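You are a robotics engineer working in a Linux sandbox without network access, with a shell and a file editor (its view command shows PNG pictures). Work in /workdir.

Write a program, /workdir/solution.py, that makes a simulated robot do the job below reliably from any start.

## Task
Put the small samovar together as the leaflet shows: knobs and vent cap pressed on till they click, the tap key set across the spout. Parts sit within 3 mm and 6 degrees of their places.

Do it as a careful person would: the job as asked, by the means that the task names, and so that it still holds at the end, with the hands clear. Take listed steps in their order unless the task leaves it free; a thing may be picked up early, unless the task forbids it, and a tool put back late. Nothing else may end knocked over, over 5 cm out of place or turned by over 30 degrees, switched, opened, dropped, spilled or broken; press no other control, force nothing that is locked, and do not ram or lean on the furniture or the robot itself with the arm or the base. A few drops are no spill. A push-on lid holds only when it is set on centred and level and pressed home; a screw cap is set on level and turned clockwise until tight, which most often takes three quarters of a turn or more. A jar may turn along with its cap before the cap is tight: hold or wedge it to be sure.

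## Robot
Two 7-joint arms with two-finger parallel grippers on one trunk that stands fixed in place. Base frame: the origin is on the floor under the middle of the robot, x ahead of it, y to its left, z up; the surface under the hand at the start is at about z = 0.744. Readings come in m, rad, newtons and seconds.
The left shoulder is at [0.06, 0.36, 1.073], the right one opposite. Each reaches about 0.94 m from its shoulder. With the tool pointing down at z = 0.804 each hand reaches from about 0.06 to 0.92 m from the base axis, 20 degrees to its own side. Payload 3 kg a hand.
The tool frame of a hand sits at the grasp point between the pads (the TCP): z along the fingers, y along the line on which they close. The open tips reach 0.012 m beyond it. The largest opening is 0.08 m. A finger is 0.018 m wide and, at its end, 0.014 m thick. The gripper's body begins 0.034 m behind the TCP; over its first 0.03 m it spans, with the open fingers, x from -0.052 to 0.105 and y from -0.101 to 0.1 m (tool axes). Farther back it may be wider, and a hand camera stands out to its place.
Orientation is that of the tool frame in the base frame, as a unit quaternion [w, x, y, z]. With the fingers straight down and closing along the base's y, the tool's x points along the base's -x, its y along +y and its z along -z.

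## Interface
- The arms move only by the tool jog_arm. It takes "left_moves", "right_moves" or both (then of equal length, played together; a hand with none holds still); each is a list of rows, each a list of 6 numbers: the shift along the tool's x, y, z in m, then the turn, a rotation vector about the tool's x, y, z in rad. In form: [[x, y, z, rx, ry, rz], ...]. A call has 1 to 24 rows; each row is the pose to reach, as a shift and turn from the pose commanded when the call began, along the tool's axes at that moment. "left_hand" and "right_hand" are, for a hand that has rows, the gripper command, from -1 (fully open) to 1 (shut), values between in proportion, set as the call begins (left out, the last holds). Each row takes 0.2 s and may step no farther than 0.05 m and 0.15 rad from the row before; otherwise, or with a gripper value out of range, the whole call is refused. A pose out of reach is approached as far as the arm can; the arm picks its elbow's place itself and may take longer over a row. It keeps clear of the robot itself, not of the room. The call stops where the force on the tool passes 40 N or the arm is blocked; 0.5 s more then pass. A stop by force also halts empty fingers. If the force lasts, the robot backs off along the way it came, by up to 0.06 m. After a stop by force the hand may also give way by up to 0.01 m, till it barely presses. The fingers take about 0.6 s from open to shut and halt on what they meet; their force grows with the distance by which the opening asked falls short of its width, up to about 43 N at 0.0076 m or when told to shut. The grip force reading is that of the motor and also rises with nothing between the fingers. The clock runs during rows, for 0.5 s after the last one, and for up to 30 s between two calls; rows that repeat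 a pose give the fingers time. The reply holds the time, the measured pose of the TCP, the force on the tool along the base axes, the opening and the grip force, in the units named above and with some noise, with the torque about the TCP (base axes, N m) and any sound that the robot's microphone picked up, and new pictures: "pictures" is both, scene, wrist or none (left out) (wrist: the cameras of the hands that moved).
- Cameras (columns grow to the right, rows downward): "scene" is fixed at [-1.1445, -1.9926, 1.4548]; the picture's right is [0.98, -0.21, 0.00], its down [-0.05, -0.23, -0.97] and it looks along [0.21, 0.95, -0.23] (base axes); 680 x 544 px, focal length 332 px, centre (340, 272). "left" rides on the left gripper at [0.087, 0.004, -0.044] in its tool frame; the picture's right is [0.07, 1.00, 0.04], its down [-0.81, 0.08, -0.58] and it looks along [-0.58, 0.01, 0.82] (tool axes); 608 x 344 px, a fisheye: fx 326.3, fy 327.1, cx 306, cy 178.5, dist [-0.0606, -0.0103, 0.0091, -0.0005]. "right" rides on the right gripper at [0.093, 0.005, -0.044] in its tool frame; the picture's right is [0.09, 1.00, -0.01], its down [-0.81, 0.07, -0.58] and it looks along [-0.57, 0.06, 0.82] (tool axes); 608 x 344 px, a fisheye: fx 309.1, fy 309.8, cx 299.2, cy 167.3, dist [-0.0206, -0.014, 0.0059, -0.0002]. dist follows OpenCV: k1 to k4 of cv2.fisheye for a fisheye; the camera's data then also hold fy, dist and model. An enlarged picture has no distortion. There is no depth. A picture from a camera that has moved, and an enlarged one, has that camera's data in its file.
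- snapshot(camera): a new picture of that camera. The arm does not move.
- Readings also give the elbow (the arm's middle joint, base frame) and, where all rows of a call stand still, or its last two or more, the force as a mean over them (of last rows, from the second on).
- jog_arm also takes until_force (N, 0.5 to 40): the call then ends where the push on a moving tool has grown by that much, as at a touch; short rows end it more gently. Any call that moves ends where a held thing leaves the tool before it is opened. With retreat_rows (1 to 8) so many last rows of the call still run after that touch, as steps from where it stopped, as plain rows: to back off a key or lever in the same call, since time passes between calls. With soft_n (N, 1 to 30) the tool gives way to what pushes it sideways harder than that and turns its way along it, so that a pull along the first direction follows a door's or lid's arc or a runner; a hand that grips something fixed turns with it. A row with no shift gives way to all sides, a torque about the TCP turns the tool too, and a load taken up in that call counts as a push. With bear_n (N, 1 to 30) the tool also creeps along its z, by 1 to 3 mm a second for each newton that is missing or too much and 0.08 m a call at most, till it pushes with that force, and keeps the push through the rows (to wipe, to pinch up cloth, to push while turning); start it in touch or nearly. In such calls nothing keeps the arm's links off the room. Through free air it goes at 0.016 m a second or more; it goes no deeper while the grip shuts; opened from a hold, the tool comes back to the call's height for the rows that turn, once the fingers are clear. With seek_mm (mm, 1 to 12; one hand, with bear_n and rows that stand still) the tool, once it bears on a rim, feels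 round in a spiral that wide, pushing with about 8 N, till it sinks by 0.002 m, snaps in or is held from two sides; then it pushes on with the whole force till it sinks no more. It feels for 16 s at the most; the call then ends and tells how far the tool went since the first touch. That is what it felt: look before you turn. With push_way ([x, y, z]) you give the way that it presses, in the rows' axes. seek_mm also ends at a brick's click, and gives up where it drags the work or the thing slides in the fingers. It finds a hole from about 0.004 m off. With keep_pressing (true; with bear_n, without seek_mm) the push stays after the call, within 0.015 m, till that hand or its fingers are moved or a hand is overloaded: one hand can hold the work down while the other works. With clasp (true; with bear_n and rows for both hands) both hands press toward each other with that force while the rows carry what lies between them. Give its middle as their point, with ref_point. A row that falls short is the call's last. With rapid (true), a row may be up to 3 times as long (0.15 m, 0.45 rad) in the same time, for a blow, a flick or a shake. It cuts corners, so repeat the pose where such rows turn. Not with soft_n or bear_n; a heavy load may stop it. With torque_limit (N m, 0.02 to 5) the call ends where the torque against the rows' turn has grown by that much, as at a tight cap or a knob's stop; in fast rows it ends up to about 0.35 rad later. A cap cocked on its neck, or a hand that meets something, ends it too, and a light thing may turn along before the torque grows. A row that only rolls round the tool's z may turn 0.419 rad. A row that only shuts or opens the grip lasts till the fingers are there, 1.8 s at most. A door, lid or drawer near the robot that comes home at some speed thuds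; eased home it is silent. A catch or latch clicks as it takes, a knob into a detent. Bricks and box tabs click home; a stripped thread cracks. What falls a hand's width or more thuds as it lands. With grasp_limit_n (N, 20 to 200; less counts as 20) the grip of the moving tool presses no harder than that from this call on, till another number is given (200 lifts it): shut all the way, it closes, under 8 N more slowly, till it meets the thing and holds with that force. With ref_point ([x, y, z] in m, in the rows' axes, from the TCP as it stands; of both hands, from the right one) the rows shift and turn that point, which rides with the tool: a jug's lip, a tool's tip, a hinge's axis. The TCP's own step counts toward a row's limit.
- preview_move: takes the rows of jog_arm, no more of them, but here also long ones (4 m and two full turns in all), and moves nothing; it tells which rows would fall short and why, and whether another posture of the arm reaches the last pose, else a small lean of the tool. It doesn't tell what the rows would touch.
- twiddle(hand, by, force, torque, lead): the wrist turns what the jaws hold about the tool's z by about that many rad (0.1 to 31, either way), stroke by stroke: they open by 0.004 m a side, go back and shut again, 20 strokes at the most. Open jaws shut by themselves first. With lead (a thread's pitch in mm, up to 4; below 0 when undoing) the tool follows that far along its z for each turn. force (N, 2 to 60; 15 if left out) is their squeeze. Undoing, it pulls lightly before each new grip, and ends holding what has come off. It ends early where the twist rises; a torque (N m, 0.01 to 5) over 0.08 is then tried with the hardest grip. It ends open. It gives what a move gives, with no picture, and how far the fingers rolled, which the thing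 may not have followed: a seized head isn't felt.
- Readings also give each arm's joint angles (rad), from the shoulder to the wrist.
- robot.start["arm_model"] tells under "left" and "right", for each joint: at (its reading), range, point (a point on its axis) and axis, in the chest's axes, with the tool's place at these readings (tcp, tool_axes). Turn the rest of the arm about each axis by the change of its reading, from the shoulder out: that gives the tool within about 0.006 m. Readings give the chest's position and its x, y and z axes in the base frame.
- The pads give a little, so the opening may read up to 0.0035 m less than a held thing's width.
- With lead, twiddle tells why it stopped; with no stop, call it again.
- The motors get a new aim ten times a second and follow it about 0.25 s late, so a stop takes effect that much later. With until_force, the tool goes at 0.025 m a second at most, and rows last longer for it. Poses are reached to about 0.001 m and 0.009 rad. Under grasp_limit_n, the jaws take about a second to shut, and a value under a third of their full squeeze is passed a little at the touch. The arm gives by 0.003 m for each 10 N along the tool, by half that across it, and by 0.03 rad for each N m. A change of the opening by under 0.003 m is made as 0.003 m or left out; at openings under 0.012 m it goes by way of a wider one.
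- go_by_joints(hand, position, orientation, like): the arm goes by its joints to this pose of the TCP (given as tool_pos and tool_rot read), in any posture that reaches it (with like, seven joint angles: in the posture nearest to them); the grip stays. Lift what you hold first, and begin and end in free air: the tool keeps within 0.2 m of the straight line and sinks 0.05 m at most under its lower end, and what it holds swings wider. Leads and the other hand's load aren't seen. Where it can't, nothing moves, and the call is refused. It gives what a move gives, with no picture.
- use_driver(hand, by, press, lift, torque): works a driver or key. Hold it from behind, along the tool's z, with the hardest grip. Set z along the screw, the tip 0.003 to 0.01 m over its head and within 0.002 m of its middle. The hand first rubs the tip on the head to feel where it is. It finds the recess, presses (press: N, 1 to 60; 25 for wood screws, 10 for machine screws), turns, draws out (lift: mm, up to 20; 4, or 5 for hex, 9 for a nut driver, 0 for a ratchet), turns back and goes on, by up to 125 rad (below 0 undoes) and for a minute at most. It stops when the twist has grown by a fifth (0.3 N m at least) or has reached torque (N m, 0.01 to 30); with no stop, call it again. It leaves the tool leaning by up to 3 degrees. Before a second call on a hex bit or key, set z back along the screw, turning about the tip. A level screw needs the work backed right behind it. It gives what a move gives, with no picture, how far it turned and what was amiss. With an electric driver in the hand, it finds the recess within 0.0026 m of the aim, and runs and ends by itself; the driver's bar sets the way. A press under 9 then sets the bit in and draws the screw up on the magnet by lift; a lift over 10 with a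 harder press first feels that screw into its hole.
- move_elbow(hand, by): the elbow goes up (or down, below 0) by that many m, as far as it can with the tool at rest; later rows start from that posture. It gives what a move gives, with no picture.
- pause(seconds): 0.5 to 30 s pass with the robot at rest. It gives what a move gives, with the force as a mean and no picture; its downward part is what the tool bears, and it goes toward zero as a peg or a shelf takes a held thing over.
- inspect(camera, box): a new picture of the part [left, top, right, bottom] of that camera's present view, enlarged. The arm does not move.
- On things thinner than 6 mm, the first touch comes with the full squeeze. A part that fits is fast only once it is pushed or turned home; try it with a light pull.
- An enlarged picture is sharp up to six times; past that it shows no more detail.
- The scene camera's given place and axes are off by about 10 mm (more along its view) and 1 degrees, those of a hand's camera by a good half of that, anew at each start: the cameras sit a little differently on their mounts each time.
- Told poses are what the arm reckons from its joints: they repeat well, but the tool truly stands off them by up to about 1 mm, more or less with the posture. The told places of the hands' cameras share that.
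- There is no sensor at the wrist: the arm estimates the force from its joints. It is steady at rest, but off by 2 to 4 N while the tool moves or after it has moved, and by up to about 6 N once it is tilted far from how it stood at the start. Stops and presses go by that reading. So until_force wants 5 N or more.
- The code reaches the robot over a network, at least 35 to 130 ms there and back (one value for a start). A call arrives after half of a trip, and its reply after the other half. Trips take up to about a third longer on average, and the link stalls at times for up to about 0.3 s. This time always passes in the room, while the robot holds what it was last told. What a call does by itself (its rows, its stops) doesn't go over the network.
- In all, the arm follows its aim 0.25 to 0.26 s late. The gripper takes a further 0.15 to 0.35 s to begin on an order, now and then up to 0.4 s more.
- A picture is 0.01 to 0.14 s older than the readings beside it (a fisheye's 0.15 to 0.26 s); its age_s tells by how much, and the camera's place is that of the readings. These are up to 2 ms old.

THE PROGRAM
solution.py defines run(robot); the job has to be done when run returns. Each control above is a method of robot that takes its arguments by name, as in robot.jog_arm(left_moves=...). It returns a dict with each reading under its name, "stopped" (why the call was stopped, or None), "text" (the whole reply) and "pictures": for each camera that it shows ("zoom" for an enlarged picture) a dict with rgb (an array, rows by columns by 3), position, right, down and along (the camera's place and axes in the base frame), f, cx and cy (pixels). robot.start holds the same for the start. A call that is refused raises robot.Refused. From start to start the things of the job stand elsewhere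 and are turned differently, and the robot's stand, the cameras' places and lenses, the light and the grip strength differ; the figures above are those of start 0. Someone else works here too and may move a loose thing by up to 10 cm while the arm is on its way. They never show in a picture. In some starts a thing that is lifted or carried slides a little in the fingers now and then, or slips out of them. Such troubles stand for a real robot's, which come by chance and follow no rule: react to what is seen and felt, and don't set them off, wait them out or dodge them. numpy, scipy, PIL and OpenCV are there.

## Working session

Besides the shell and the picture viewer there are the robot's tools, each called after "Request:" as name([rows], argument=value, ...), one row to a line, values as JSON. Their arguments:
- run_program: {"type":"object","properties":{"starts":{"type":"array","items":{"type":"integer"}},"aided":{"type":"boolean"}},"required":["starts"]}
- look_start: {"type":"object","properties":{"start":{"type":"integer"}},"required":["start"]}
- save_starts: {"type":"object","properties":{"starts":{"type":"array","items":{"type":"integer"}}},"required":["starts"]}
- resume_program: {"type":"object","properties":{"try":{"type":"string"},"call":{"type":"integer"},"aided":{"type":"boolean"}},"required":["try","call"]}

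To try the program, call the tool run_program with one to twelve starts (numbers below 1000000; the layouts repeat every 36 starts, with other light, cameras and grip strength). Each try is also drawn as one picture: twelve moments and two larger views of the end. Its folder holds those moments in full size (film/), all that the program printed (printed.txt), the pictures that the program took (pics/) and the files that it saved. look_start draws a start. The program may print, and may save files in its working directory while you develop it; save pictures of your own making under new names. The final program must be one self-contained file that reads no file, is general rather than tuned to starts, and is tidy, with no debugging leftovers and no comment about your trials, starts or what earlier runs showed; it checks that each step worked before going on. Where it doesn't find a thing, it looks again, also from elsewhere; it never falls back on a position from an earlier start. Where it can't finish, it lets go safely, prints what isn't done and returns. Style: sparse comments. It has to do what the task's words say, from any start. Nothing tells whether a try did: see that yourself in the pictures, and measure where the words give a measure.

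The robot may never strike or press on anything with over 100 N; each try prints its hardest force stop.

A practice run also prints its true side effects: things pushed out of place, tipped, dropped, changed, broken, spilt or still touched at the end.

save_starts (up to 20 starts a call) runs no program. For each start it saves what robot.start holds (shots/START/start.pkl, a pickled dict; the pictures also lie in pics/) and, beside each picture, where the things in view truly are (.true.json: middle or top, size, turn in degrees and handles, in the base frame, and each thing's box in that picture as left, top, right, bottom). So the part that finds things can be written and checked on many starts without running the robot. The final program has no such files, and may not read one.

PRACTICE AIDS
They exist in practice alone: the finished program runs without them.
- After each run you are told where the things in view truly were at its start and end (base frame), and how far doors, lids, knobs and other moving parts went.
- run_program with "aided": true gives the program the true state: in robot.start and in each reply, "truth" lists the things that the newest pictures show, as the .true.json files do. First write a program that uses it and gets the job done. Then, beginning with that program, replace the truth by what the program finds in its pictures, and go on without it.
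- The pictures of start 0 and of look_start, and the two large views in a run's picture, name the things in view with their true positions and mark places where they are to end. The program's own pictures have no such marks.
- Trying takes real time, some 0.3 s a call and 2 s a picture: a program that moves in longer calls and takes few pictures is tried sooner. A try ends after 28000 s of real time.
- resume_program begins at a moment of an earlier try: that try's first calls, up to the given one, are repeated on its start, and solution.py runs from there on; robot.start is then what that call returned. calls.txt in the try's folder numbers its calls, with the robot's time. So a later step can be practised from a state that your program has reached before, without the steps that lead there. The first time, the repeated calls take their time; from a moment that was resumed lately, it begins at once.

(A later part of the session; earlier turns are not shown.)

```bash
cd /workdir; cat /tmp/bash_jobs.1000/e367be8dd898/rc; cat /tmp/a.txt /tmp/b.txt; ps aux | grep python | head; wc -l src/*.py
```

```text
022_start15 384s TOW(knob) r lean 25 [-0.  -0.1] 80 blk [] 1s; ke r1; ba r2; li l1; kn r5; TOW(knob) r lean 25 [-0.  0.] -10 blk [] 244s; kn-det l3; kn r9; ca r1; da r0; cr r0
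022_start19 33s TOW(cap) l lean 25 [-0.2   0.14] -30 blk [] 6s; ke r2; ba r1; li l1; kn l5; kn l6; ca-ROUGH r7; ca r2; da r0; cr l0
019_start3 36s TOW(damper) l lean 25 [-0.1   0.15] -90 blk [] 4s; ke r2; ba r1; li l1; kn l5; kn-det r2; kn l7; ca l1; da-ROUGH r8; da l0; cr l0
022_start22 40s TOW(crown) r lean 25 [-0.21  0.13] -40 blk [] 2s; ke r2; ba l1; li l1; kn-det r1; kn r10; kn-det l6; kn l8; ca l2; da r0; cr r1
019_start16 30s ke-ROUGH r10; ke r2; ba r1; li l2; kn r5; kn-det r1; kn l7; ca r2; da r0; cr r0
agent    29950  0.0  0.0   4320  2588 ?        S    16:28   0:00 grep python
  118 src/a_head.py
   96 src/b_lathe.py
  120 src/c_kit.py
  334 src/d_vision.py
  143 src/f_kin.py
  131 src/g_arm.py
  460 src/h_room.py
  281 src/i_plan.py
  418 src/j_job.py
 2101 totalcat: /tmp/bash_jobs.1000/e367be8dd898/rc: No such file or directory
```

```bash
cd /workdir; cat src/i_plan.py
```

```text
# ---------------------------------------------------------------- planning

Plan = namedtuple("Plan", "arm grip roll goal opening rough cost")
Tow = namedtuple("Tow", "arm poses width path blockers")
APPROACH = 50 * MM
HOVER = 12 * MM


def backed(T, distance=APPROACH):
    return shifted(T, -distance * T[:3, 2])


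def grips(room, thing, goal, rough):
    """Tool poses in the part's frame that close across its axis, as deep as they can, at several leans.

    Each comes with a roll of the open hand, which the part follows as the fingers shut.
    """
    upright = min(thing.T[2, 2], goal[2, 2]) > 0.9
    if upright:
        leans = np.arange(-60, 61, 10) if rough else np.arange(-30, 31, 10)
    else:
        leans = thing.tilt / DEG + (np.arange(-60, 61, 15) if rough else np.arange(-55, 56, 5))
        leans = np.r_[leans, -leans]
    rolls = (0, 22, -22) if upright and rough and thing.name != "lid" else (0,)
    itself = Obstacles(thing.shape.cloud, -1)
    for flip, lean, roll in itertools.product((0,) if upright else (0, np.pi), leans, rolls):
        R = rot_z(flip - thing.roll) @ rot_y(-lean * DEG) @ DOWN
        G = backed(frame(thing.size("grip") * UP, R), 3 * MM)
        G = shifted(G, max(0, thing.size("floor") - carry(G, FINGERTIPS)[:, 2].min()) * UP)
        for T in (thing.T, goal):
            ground = carry(T, thing.shape.corners)[:, 2].min()
            G = shifted(G, max(0, ground + 1.3 * MM - carry(T @ G, FINGERTIPS)[:, 2].min()) * T[2, :3])
        if thing.name == "lid":
            basket = room.kit["basket"].corners - 4 * MM * UP
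            G = shifted(G, max(0, -28.5 * MM - carry(inv(G), basket)[:, 2].min()) / -R[2, 2] * UP)
        steep = (thing.T @ G)[2, 2] < (-0.45 if rough and not roll else -0.6) and (goal @ G)[2, 2] < 0.1
        if steep and itself.hand_gap(spun(45 * DEG * thing.shape.pinned) @ G, thing.opening) > MM:
            yield shifted(G, 3 * MM * bool(roll) * UP), frame(R=rot_x(roll * DEG))


def spins(thing, T, rough=False):
    """Turns in a thing's own frame that make no difference to the grip, or that a rough grip may ignore."""
    angles = np.arange(0, 360, 15) * DEG
    if standing(T):
        return np.array([spun(a) for a in angles[::12 if thing.name == "key" and not rough else 1]])
    if not rough:
        return np.eye(4)[None]
    angles = angles if thing.shape.radius < 16 * MM else angles[::12]
    return np.array([inv(T) @ nudged(T, thing.size("grip") * UP, np.r_[0, 0, 0, 0, 0, a]) for a in angles])


def reach_cost(arm, poses):
    room = arm.room_at(poses)
    twist = arm.chain.stance(poses)[:, 6] - heading((poses[:, :3, 3] - arm.chain.shoulder).T)
    return np.where(room > 0.07, (np.maximum(0.4 - room, 0) / 0.2) ** 2 + 0.2 * twist ** 2, np.inf)


def pose_costs(room, poses, opening, obstacles, rise):
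    """What each arm makes of each tool pose."""
    flat = poses.reshape(-1, 4, 4)
    costs = np.array([np.maximum(reach_cost(arm, flat), reach_cost(arm, frame(rise * UP) @ flat))
                      for arm in room.arms])
    costs += (np.arccos(np.clip(-flat[:, 2, 2], -1, 1)) / (45 * DEG)) ** 2
    wrists = flat[:, None, :3, 3] - np.array([0.135, 0.19, 0.245])[:, None] * flat[:, None, :3, 2]
    costs[:, obstacles.gap(wrists, 0.06).min(1) < 0.055] = np.inf
    for k in np.flatnonzero(np.isfinite(costs).any(0)):
        gap = min(obstacles.hand_gap(backed(flat[k], d), opening) for d in (0, APPROACH / 2))
        if gap < 1.5 * MM:
            costs[:, k] = np.inf
        else:
            sideways = obstacles.hand_gap(shifted(flat[k], 6 * MM * UP), opening)
            costs[:, k] += max(0, 4 - gap / MM) ** 2 / 4 + max(0, 14 - sideways / MM) ** 2 / 30
            costs[:, k] += 5 * sum(np.less(apart(flat[k], T), (20 * MM, 25 * DEG)).all() for T in room.spurned)
    return costs.reshape(2, *poses.shape[:2])


def pick_options(room, thing, goal, rough):
    """Grips with their rolls, spins, the opening, and what each arm makes of each grip at each spin."""
    holds, rolls = np.reshape(list(grips(room, thing, goal, rough)), (-1, 2, 4, 4)).swapaxes(0, 1)
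    first = spins(thing, thing.T, rough)
    opening = thing.opening + 7 * MM * (rough and not standing(thing.T))
    cost = np.zeros((2, 0, len(first)))
    if len(holds):
        cost = pose_costs(room, thing.T @ first @ (holds @ rolls)[:, None], opening, room.obstacles(thing), 0.03)
    return holds, rolls, first, opening, cost + 8 * np.abs(rolls[:, 1, 2, None])


def plan_move(room, thing, goal, limit=np.inf, rough=False):
    """The best way to take a thing to a goal pose in one go, or None."""
    holds, rolls, first, opening, cost = pick_options(room, thing, goal, rough)
    if not (cost < limit).any():
        return None
    obstacles, last = room.obstacles(thing), spins(thing, goal)
    places = goal @ last @ holds[:, None]
    blind = (places @ room.arms[0].mount)[..., 2, 3] < goal[2, 3] + 25 * MM
    placing = pose_costs(room, places, opening, obstacles, thing.size("travel")) + 2 * blind
    cost = cost[..., None] + placing[:, :, None]
    if thing.name == "lid":
        between_pins = np.abs(first[:, 0, 0] * first[:, 0, 1]) > 0.4
        cost[:, :, ~np.diag(between_pins)] = np.inf
    best = None
    for _ in range(30 if rough else 14):
        a, h, i, j = np.unravel_index(cost.argmin(), cost.shape)
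        if not cost[a, h, i, j] < (best.cost if best else limit):
            break
        plan = Plan(room.arms[a], first[i] @ holds[h], rolls[h], goal @ last[j] @ inv(first[i]), opening, rough,
                    cost[a, h, i, j])
        picking, placing = rehearse(room, thing, plan, obstacles)
        if plan.cost + picking + placing < (best.cost if best else limit):
            best = plan._replace(cost=plan.cost + picking + placing)
        cost[a, h, i, j] = np.inf
        cost[a, h, i] += picking
        cost[a, :, i] += 0.3 * bool(picking)
        cost[a, :, :, j] += 0.6 * bool(placing)
    return best


def pick_poses(room, thing, plan):
    pick = thing.T @ plan.grip @ plan.roll
    return backed(pick), pick, shifted(pick, room.rise(thing, thing.T) * UP)


def place_poses(room, thing, goal, grip):
    place = goal @ grip
    return shifted(place, room.rise(thing, goal) * UP), place, backed(place)


def roomy(obstacles, poses, opening):
    return all(obstacles.hand_gap(T, opening) > 1.4 * MM for T in stroke(*poses))


def way_to(room, arm, poses, opening, obstacles):
    return roomy(obstacles, poses, opening) and room.route(arm, arm.home, arm.posture, poses, opening, obstacles)


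def rehearse(room, thing, plan, obstacles):
    """The added costs of getting to the thing and of carrying it on."""
    picking, placing = pick_poses(room, thing, plan), place_poses(room, thing, plan.goal, plan.grip)
    there = way_to(room, plan.arm, picking, plan.opening, obstacles)
    if not there:
        return np.inf, 0
    load = carry(inv(plan.grip), thing.shape.cloud)
    for k, start in enumerate((picking[-1], backed(picking[-1]))):
        on = (roomy(obstacles, placing, plan.opening) and roomy(obstacles, (picking[-1], start), plan.opening)
              and room.route(plan.arm, start, there.end, placing, thing.size("width"), obstacles, load))
        if on:
            return 1.5 * (there.swing is not None), 1.5 * (on.swing is not None) + k
    return 0, np.inf


def can_pick(room, thing, rough):
    holds, rolls, first, opening, cost = pick_options(room, thing, thing.T, rough)
    plans = [Plan(room.arms[a], first[i] @ holds[h], rolls[h], None, opening, rough, cost[a, h, i])
             for a, h, i in np.argwhere(np.isfinite(cost))]
    obstacles = room.obstacles(thing)
    return any(way_to(room, plan.arm, pick_poses(room, thing, plan), opening, obstacles)
               for plan in sorted(plans, key=lambda plan: plan.cost)[::len(plans) // 50 + 1])


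def plan_detour(room, thing, seats, limit, rough):
    """A move to a free spot from which the thing is easier to fit, or None. What is upside down gets tipped over."""
    if not can_pick(room, thing, rough):
        return None
    clear = cKDTree(room.obstacles(thing).points[:, :2]).query(room.spots[:, :2])[0] - thing.shape.radius
    merit = 3 * np.minimum(clear, 0.09) - norm((room.spots[:, :2] - (0.52, 0)) * (1, 0.4))
    merit[clear < 0.015] = -np.inf
    merit -= 0.15 * norm(room.spots - thing.middle)
    tilt = thing.tilt
    slopes = [tilt - 75 * DEG] if tilt > TOPSY else []
    if tilt > 25 * DEG and (rough or tilt < TOPSY):
        slopes.append(tilt)
    for _ in range(6):
        if not np.isfinite(merit.max(initial=-np.inf)):
            break
        spot = room.spots[merit.argmax()]
        merit[norm(room.spots - spot) < 0.1] = -np.inf
        goals = [thing.shape.lying(spot, yaw * DEG, slope, thing.roll)
                 for slope in slopes for yaw in (180, 135, 225, 90, 270)]
        if tilt < TOPSY:
            goals += [frame(spot) @ spun(yaw * DEG) for yaw in ((0, 90, 45, -45) if thing.name in KEYED else (0,))]
        for goal in goals:
            now, thing.T = thing.T, goal
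            onward = tilt > TOPSY or not seats or any(plan_move(room, thing, seat, limit) for seat in seats)
            thing.T = now
            plan = onward and plan_move(room, thing, goal, rough=rough)
            if plan:
                return plan
    return None


def plan_step(room, loose, seats):
    """The thing to take next and the plan for it, which is None if there is no way."""
    plans = [(plan_move(room, thing, seat), thing) for thing in loose for seat in seats]
    plan, thing = min(plans, key=lambda p: p[0].cost if p[0] else np.inf, default=(None, None))
    if plan:
        return thing, plan.cost > 10 and plan_detour(room, thing, seats, plan.cost - 3, False) or plan
    for rough, thing in itertools.product((False, True), loose):
        plan = plan_detour(room, thing, seats, np.inf, rough)
        if plan:
            break
    return thing, plan


def plan_clearing(room, loose):
    """A part that crowds the loose things and a plan to move it off, which is None if there is none."""
    crowded = cKDTree(np.concatenate([thing.cloud for thing in loose]))
    gaps = {other: crowded.query(other.cloud)[0].min() - other.shape.height
            for other in room.things if not other.seated and other not in loose}
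    for other, rough in itertools.product(sorted(gaps, key=gaps.get), (False, True)):
        plan = gaps[other] < 20 * MM and plan_detour(room, other, (), np.inf, rough)
        if plan:
            return other, plan
    return None, None


def tow_paths(room, loose):
    """Ways to swing the body round by its tap and pull it straight on, each with the parts that it would meet."""
    origin, pivot = room.body.T, frame([-17 * MM, 0, 0])
    outline = cKDTree(np.r_[room.body.shape.cloud, room.kit["trim"].cloud])
    fixed = room.clutter[norm((room.clutter - origin[:3, 3])[:, :2]) > 0.1][::3]

    def meets(path, points):
        gaps = [outline.query(carry(inv(T), points), distance_upper_bound=0.02)[0].min(initial=1) for T in path]
        return min(gaps) < min(gaps[0] - MM, 14 * MM)

    for turn in np.arange(-90, 91, 10):
        path = [origin @ pivot @ spun(a * DEG) @ inv(pivot) for a in np.linspace(0, turn, abs(turn) // 10 + 1)]
        while len(path) < 26 and path[-1][0, 0] < -0.15 and path[-1][0, 3] > 0.48 and abs(path[-1][1, 3]) < 0.3:
            blockers = [thing for thing in room.things if not thing.seated and meets(path, thing.cloud)]
            if meets(path, fixed) or set(blockers) >= set(loose):
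                break
            if len(path) > 1:
                yield path, blockers
            path = path + [path[-1] @ frame([d, 0, 0]) for d in (0.02, 0.04)]


def barring(room, T, thing):
    """How near the body at T comes to a thing and to the arm that reaches for it."""
    reach = {arm: (arm.chain.shoulder - thing.middle)[:2] for arm in room.arms}
    longest = max(0.8, min(map(norm, reach.values())))
    return max(0, 0.24 - max(norm(np.linspace(0, way, 40) + (thing.middle - T[:3, 3])[:2]).min()
                             for way in reach.values() if norm(way) <= longest))


def plan_tow(room, loose, seats):
    """A way to pull the body to where one of the loose things can be fetched, or None."""
    def demerit(path, blockers):
        others = [thing for thing in room.things if not thing.seated and thing not in blockers]
        return (min(barring(room, path[-1], thing) for thing in loose) + 0.004 * len(path) + 0.06 * len(blockers)
                + sum(max(0, barring(room, path[-1], thing) - 0.09) for thing in others))

    key = next((thing for thing in room.riders(room.body) if thing.name == "key"), None)
    height, width = np.array([112, 32.8] if key else [87, 22]) * MM * room.body.shape.scale
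    hitches = [frame([118 * MM * room.body.shape.scale, 0, height], rot_y(lean * DEG) @ DOWN @ rot_z(flip))
               for lean, flip in ((25, np.pi), (40, np.pi), (55, 0))]
    chances = 10
    for path, blockers in sorted(tow_paths(room, loose), key=lambda way: demerit(*way))[:40]:
        cleared = copy.copy(room)
        cleared.things = [copy.copy(thing) if thing.seated else thing for thing in room.things if thing not in blockers]
        cleared.body = cleared.things[0]
        obstacles = cleared.obstacles(key and cleared.named("key")[0])
        others = Obstacles(np.concatenate([room.clutter] + [thing.cloud for thing in cleared.things
                                                            if not thing.seated]), room.table)
        for hitch, arm in itertools.product(hitches, room.nearest_arms(path[-1][:3, 3])):
            poses = [backed(path[0] @ hitch)] + [T @ hitch for T in path] + [backed(path[-1] @ hitch)]
            if (roomy(obstacles, poses[:2], width + 14 * MM) and min(others.hand_gap(T, width) for T in poses) > 6 * MM
                    and room.route(arm, arm.home, arm.posture, poses, width + 14 * MM, obstacles)):
                break
        else:
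            continue
        cleared.move(cleared.body, path[-1])
        if (plan_step(cleared, [thing for thing in loose if thing not in blockers],
                      [path[-1] @ inv(path[0]) @ seat for seat in seats])[1]
                and all(can_pick(room, thing, True) for thing in blockers)):
            return Tow(arm, poses, width, path, blockers)
        chances -= 1
        if not chances:
            break
    return None
```

```bash
cd /workdir; kill -- -$(cat /tmp/bash_jobs.1000/e367be8dd898/pid); cat src/j_job.py
```

```text
# ---------------------------------------------------------------- the job

class Job(Room):
    """Takes the parts one by one to their seats."""

    def assemble(self):
        self.look_round()
        with contextlib.suppress(Failed):
            self.persist(self.make_room, "body", 3)
        for name in STEPS:
            self.persist(self.fit, name)
        self.square_lid()
        key = self.named("key")[0]
        self.things.remove(key)
        if not self.search_seats("key"):
            self.add(key)
        elif self.undone():
            self.persist(self.fit, "key")

    def square_lid(self):
        """Turns the lid back by a knob if the later steps have turned it."""
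        lid = self.named("lid")[0]
        for attempt in range(4):
            self.follow_body()
            off = heading((inv(lid.T) @ self.body.T)[:, 0])
            if abs(off) < 3.5 * DEG:
                return
            knob = self.named("knob")[attempt % 2]
            plan = plan_move(self, knob, knob.T)
            with contextlib.suppress(Failed):
                if plan:
                    self.approach(plan.arm, plan.opening, *pick_poses(self, knob, plan))
                    self.grasp(knob, plan)
                    self.swivel(plan.arm, lid.T, off)
        raise Failed("the lid's vent does not face the spout")

    def undone(self):
        return [name for k, name in enumerate(STEPS)
                if sum(thing.seated for thing in self.named(name)) < STEPS[:k + 1].count(name)]

    def look_round(self):
        for offset in (0, 0.04, -0.04):
            overview = self.measure_body(offset)
            if overview:
                return self.take_stock(overview)
        raise Failed("the body was not found")

    def make_room(self, *_):
        """Moves the body, while it is still bare, away from any part that it bars."""
        for thing in self.things[1:]:
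            alone = copy.copy(self)
            alone.things = [self.body, thing]
            if not plan_step(alone, [thing], ())[1]:
                self.tow_body(plan_tow(self, [thing], ()))

    def persist(self, step, name, attempts=10):
        for attempt in range(attempts):
            try:
                return step(name, attempt > 0)
            except Failed as trouble:
                print(f"{name}: {trouble}")
                self.put_back()
                if isinstance(trouble, Lost):
                    self.search(name, attempt % 3)
        raise Failed(f"the {name} could not be fitted")

    def put_back(self):
        """Sets down whatever a hand still holds, if possible where it came from."""
        for arm in self.arms:
            for _ in range(2):
                with contextlib.suppress(Failed):
                    if arm.load:
                        self.set_down(arm, arm.origin)
            if arm.load:
                arm.run([shifted(arm.goal, (self.table - arm.goal[2, 3]) * UP)], until_force=8)
                self.things.remove(self.release(arm))

    def stand_back(self):
        self.put_back()
        for arm in self.arms:
            self.park(arm)

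    def search(self, name, variant):
        """Looks everything over, in one of three ways, after something has moved or fallen."""
        if name in self.wanted() and self.search_seats(name):
            return
        for aside in (0, 0.03, -0.03):
            overview = self.overview((0, 0.04, -0.04)[variant] + aside)
            if self.follow_body(overview):
                break
        else:
            raise Failed("the body is no longer to be seen")
        self.take_stock(overview, variant)
        for lid in self.named("lid"):
            for turns in SIDES:
                if lid.seated and name in self.wanted():
                    top = carry(lid.T, 13 * MM * lid.shape.scale * UP)
                    view = self.peer(top, 0.09, 0.3, lid, turns)
                    thing = view and self.identify([name], top, view, radius=0.06)
                    if thing and thing.sure:
                        self.add(thing)

    def search_seats(self, name):
        """Whether a part that isn't known to be anywhere is on a seat of its own."""
        shape = self.kit[name]
        for seat in self.seats(name):
            thing = Thing(name, shape, seat)
            view = self.peer(carry(seat, 2 * shape.middle), shape.radius + 35 * MM, 0.25, name == "lid" and thing)
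            if view is None:
                continue
            guesses = [shifted(seat @ spun(a * DEG), z * UP) for z in np.arange(0, thing.size("travel"), 3 * MM)
                       for a in range(0, 360 // KEYED.get(name, 360), 15)]
            others = self.around(thing.middle, 0.05)
            thing.T, thing.score = locate(shape, guesses, [view], 3 * MM, (1, 1, 3, 2, 2, 10), others=others)
            if thing.sure:
                self.add(thing)
                return True
        return False

    def seats(self, name):
        """The free seats for a part."""
        host, places = SEATS[name]
        host = self.named(host)[0]
        poses = [host.T @ frame(np.array(p) * MM * host.shape.scale) for p in places]
        taken = [thing.T for thing in self.named(name) if thing.seated]
        return [T for T in poses if all(apart(T, other)[0] > 0.02 for other in taken)]

    def settled(self, thing, seat):
        """Whether a part is down on a seat, or only needs pressing."""
        T = inv(seat) @ thing.T
        high, askew = (thing.size("travel") + MM, 12 * DEG) if thing.name in CLICKS else (2 * MM, 3 * DEG)
        return -2 * MM < T[2, 3] < high and angle(T[:3, 2], UP) < askew and norm(T[:2, 3]) < 2.5 * MM

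    def in_place(self, thing):
        folds = KEYED.get(thing.name, 0)
        return any(abs(wrap(folds * heading((inv(seat) @ thing.T)[:, 0]))) <= folds * 3 * DEG
                   for seat in self.seats(thing.name) if self.settled(thing, seat))

    def fit(self, name, may_clear):
        for _ in range(7):
            loose = [thing for thing in self.named(name) if not thing.seated]
            if not loose:
                raise Lost("it is not to be seen")
            thing = next(filter(self.in_place, loose), None)
            if thing:
                thing.seated = name not in CLICKS or self.push_home(thing)
            else:
                thing, plan = plan_step(self, loose, self.seats(name))
                if plan is None and may_clear:
                    thing, plan = plan_clearing(self, loose)
                if plan is None:
                    self.tow_body(plan_tow(self, loose, self.seats(name)) if may_clear else None)
                    continue
                self.pick(thing, plan)
                if self.on_table(plan.goal):
                    self.set_down(plan.arm, plan.goal, plan.rough)
                elif self.settled(thing, plan.goal) and apart(thing.T, plan.goal)[1] < 35 * DEG:
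                    self.swivel(plan.arm, thing.T, heading((inv(thing.T) @ plan.goal)[:, 0]))
                    thing.T = plan.goal
                    self.look_at_result(plan.arm, thing)
                else:
                    self.insert(plan.arm, plan.goal)
            if thing.seated:
                thing.score = 1.0
                return
        raise Failed("it does not sit right")

    def tow_body(self, tow):
        """Slides the body over the table by its tap, once the way is clear."""
        if tow is None:
            raise Lost("no way was found to fetch it")
        arm, spots, opening = tow.arm, self.spots, tow.width + 14 * MM
        for thing in tow.blockers:
            self.spots = spots[cKDTree(np.array(tow.path + tow.poses)[:, :2, 3]).query(spots[:, :2])[0] > 0.17]
            plan = plan_step(self, [thing], ())[1]
            self.spots = spots
            if plan is None:
                raise Lost("no room could be made for the body")
            self.pick(thing, plan)
            self.set_down(plan.arm, plan.goal, plan.rough)
        self.approach(arm, opening, *tow.poses)
        moved = not arm.run(tow.poses[1:2], 10 * MM, until_force=12)
        if moved:
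            arm.grip(0, grasp_limit_n=45)
            moved = abs(arm.width - tow.width) < 3.5 * MM and not arm.run(tow.poses[2:-1], 10 * MM, True, until_force=22)
            arm.grip(opening)
        arm.run([backed(arm.goal)], 15 * MM, until_force=12)
        if moved:
            self.move(self.body, tow.path[-1])
            self.clutter = self.clutter[norm((self.clutter - tow.path[0][:3, 3])[:, :2]) > 0.1]
        if not moved or not self.follow_body():
            raise Lost("the body did not get to its new place")

    def picture_of(self, arm, focus, span, *things):
        """A new picture, and what may hide the things in it."""
        view = arm.zoom(focus, span)
        return view, self.around(focus, 0.05, *things) + [(Fingers(arm.width), view.told @ inv(arm.mount))]

    def approach(self, arm, opening, *poses):
        self.make_way(arm)
        arm.grip(opening)
        self.spurned.append(poses[1])
        if not self.go(arm, *poses):
            self.park(arm, 0.05)
            if not self.go(arm, *poses):
                raise Failed("the arm found no way to it")
        self.spurned.pop()

    def pick(self, thing, plan):
        arm = plan.arm
        self.approach(arm, plan.opening, *pick_poses(self, thing, plan))
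        view, others = self.picture_of(arm, thing.middle, thing.shape.radius + 12 * MM, thing)
        T, support = locate(thing.shape, [thing.T], [view], 12 * MM, ON_TABLE, others=others)
        other = self.identify([thing.name], thing.spot, view, without=thing, thorough=support < 0.65)
        if other and other.evidence > 1.25 * (support - 0.5) * Trace(thing.shape, T, view, others[:-1]).length:
            T, support = other.T, other.score
        shift, turn = apart(thing.T, T)
        if support < (0.3 if shift < 2.5 * MM and turn < 4 * DEG else 0.5):
            self.things.remove(thing)
            self.spurned.append(thing.T @ plan.grip @ plan.roll)
            raise Lost("it is no longer where it was")
        thing.T = T
        if shift > 4 * MM or turn > 8 * DEG:
            raise Failed("it has shifted")
        self.grasp(thing, plan)
        self.check_load(arm)

    def grasp(self, thing, plan):
        arm, target = plan.arm, thing.T @ plan.grip @ plan.roll
        stop = arm.run([backed(target, 0.8 * APPROACH)]) or arm.run([target], 10 * MM, until_force=12)
        if stop or not arm.reach(target, 0.8 * MM):
            self.spurned.append(target)
            arm.run([backed(target)])
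            raise Lost("the fingers met something on the way down")
        if thing.name == "key" and carry(thing.T, thing.size("grip") * UP)[2] < self.table + 9 * MM:
            arm.run([shifted(arm.goal, -2.2 * MM * UP)], MM, strained=True)
        arm.grip(0, grasp_limit_n=45)
        arm.load, arm.hold, arm.origin = thing, plan.roll @ inv(arm.pose) @ thing.T, thing.T
        arm.held_width, arm.free_opening = arm.width if plan.rough else thing.size("width"), plan.opening

    def check_load(self, arm):
        empty = arm.squeeze < 10 or arm.width < 1.5 * MM
        if empty or not -4 * MM < arm.width - arm.held_width < 2 * MM:
            self.things.remove(arm.load if empty else self.release(arm))
            arm.load = None
            raise Lost("it is not in the fingers")

    def release(self, arm):
        thing, arm.load = arm.load, None
        arm.grip(max(arm.width + 10 * MM, arm.free_opening))
        arm.run([backed(arm.goal)], 15 * MM)
        return thing

    def look_at_load(self, arm):
        """Measures how the part sits in the fingers."""
        thing = arm.load
        thing.T = arm.pose @ arm.hold
        view, others = self.picture_of(arm, thing.middle, thing.shape.radius + 10 * MM, thing)
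        tool = others[-1][1]
        guesses = [tool @ frame(d * MM * UP, rot_y(a * DEG)) @ arm.hold
                   for a in (0, -5, 5, -11, 11, -18, 18) for d in (0, 4)]
        T, support = locate(thing.shape, guesses, [view], 6 * MM, (2, 1, 2, 3, 5, 2), False, tool[:3, :3], others)
        if support > 0.45:
            arm.hold = inv(tool) @ T
        thing.T = tool @ arm.hold

    def look_at_seat(self, arm, goal):
        """The goal pose anew, where a picture shows well what the part goes on."""
        thing = arm.load
        thing.T = arm.pose @ arm.hold
        host = self.named(SEATS[thing.name][0])[0]
        mouth = goal[:3, 3] + 0.5 * thing.size("travel") * UP
        if angle(arm.view_from(arm.pose).eye - mouth, UP) > 84 * DEG:
            return goal
        shape, riders = self.outline(host)
        view, others = self.picture_of(arm, mouth, 0.05, host, *riders)
        T, support = locate(shape, [host.T], [view], 4 * MM, (2, 2, 0.2, 0.01, 0.01, 1), others=others)
        if support < 0.3 and Trace(shape, T, view, others).length > 0.08:
            raise Lost("its seat is not where it was")
        if support > 0.55:
            goal = T @ inv(host.T) @ goal
            self.move(host, T)
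        return goal

    def swivel(self, arm, axis, by):
        """Turns what the hand grips about a pose's z, without lifting it, and lets go."""
        arm.run([axis @ spun(a) @ inv(axis) @ arm.goal for a in np.linspace(0, by, 8)], until_force=12)
        self.release(arm)

    def carry_over(self, arm, goal):
        arm.run([shifted(arm.goal, self.rise(arm.load, arm.pose @ arm.hold) * UP)], 15 * MM)
        self.check_load(arm)
        poses = place_poses(self, arm.load, goal, inv(arm.hold))
        there = False
        try:
            there = self.go(arm, *poses) or (not arm.run([backed(arm.goal)], until_force=12) and self.go(arm, *poses))
        finally:
            arm.rest()
            self.check_load(arm)
            self.spurned += [] if there else [poses[1]]
        if not there:
            raise Failed("the arm found no way to carry it")

    def set_down(self, arm, goal, rough=True):
        self.carry_over(arm, goal)
        if not rough:
            self.look_at_load(arm)
        target = goal @ inv(arm.hold)
        arm.run([shifted(target, self.rise(arm.load, goal) * UP)])
        arm.run([shifted(target, -MM * UP)], 3 * MM, until_force=7)
        self.check_load(arm)
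        thing = self.release(arm)
        self.things.remove(thing)
        thing.T = goal
        found = self.identify([thing.name], thing.spot, arm.zoom(thing.middle, thing.shape.radius + 20 * MM))
        if found is None:
            raise Lost("it did not stay where it was set down")
        self.add(found)

    def insert(self, arm, goal):
        thing = arm.load
        travel = thing.size("travel")
        self.carry_over(arm, goal)
        arm.clicked = False
        for aside in [np.zeros(3)] * 2 + [rot_z(a * DEG)[0] * 2 * MM for a in (0, 180, 60, 240, 120, 300)]:
            goal = self.look_at_seat(arm, goal)
            target = self.line_up(arm, shifted(goal, aside), travel)
            depths = np.r_[2:9:2, 12:travel / MM:5, travel / MM + np.r_[2:11:2]] * MM
            arm.run([shifted(arm.goal, -d * UP) for d in depths], until_force=7)
            short = arm.pose[2, 3] - target[2, 3]
            if arm.clicked or (thing.name in CLICKS and -3 * MM < short < travel - MM):
                thing.seated = self.press(arm, target)
                short = max(arm.pose[2, 3] - target[2, 3], 0)
                if thing.seated or short < 3.5 * MM:
                    break
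            self.check_load(arm)
            if -3 * MM < short < 2 * MM:
                break
            arm.run([shifted(arm.goal, (travel + 30 * MM - short) * UP)], 10 * MM)
            if short < 0:
                raise Lost("its seat is not where it was")
        else:
            self.spurned.append(target)
            raise Lost("it would not go in")
        self.release(arm)
        thing.T = goal
        if not thing.seated:
            self.look_at_result(arm, thing)

    def line_up(self, arm, goal, travel):
        """Brings the part just over its seat. Gives the tool pose with the part home."""
        for _ in range(3):
            self.check_load(arm)
            self.look_at_load(arm)
            target = goal @ inv(arm.hold)
            if norm((arm.pose - target)[:2, 3]) < 4 * MM and apart(arm.pose, target)[1] < 3 * DEG:
                break
            arm.run([shifted(target, (travel + HOVER) * UP)], until_force=12)
        above = shifted(target, (travel + 4 * MM) * UP)
        if arm.run([above], 8 * MM, until_force=12):
            arm.run([shifted(arm.goal, 20 * MM * UP)])
            raise Lost("something is in the way over its seat")
        arm.reach(above, 0.6 * MM)
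        return target

    def look_at_result(self, arm, thing):
        view, others = self.picture_of(arm, thing.middle, thing.shape.radius + 10 * MM, thing)
        guesses = [shifted(thing.T, z * MM * UP) for z in (0, 3, 6)]
        thing.T, support = locate(thing.shape, guesses, [view], 3 * MM, (1.5, 1.5, 2, 2, 2, 4), others=others)
        if support < 0.5:
            self.things.remove(thing)
            raise Lost("it is not seen on its seat")

    def press(self, arm, target):
        """Pushes straight down harder and harder till the part clicks, then eases off. Whether it clicked."""
        idle, line = arm.force[2], arm.pose[:2, 3]
        for _ in range(16):
            push = arm.force[2] - idle
            if arm.clicked or push > 31 or arm.pose[2, 3] < target[2, 3] - 3 * MM:
                break
            step = np.r_[0.8 * (line - arm.pose[:2, 3]).clip(-MM, MM), (-3 if push < 12 else -1.5) * MM]
            if arm.run([shifted(arm.goal, step)] * 2, 1.5 * MM, strained=True):
                break
        arm.run([frame(arm.pose[:3, 3], arm.goal[:3, :3])], 3 * MM, strained=True)
        return arm.clicked

    def push_home(self, thing):
        """Presses a part that stands on its pin with the shut fingertips. Whether it is home."""
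        seat = min(self.seats(thing.name), key=lambda T: apart(T, thing.T)[0])
        plan = plan_move(self, thing, seat) or plan_move(self, thing, seat, rough=True)
        if plan is None:
            raise Failed("no way was found to press it")
        arm, R = plan.arm, (plan.goal @ plan.grip)[:3, :3]
        tip = R @ np.array([np.clip(-40 * R[2, 0], -6, 6), 0, 12]) * MM
        target = frame(carry(seat, 2 * thing.shape.middle) - tip, R)
        above = shifted(target, 25 * MM * UP)
        self.approach(arm, 0, above, shifted(target, 12 * MM * UP))
        arm.clicked = False
        arm.run([shifted(target, -3 * MM * UP)], 3 * MM, until_force=7)
        clicked = self.press(arm, target)
        arm.run([above, backed(above, 25 * MM)], 15 * MM)
        thing.T = seat
        if not clicked:
            self.spurned.append(plan.goal @ plan.grip)
            arm.grip(thing.opening)
            self.look_at_result(arm, thing)
        return clicked or thing.T[2, 3] - seat[2, 3] < MM


def run(robot):
    job = Job(robot)
    try:
        job.assemble()
    except (Failed, robot.Refused) as trouble:
        print(f"Stopped: {trouble}. Not done: {', '.join(job.undone())}.")
    else:
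        print("The samovar is put together.")
    job.stand_back()
```

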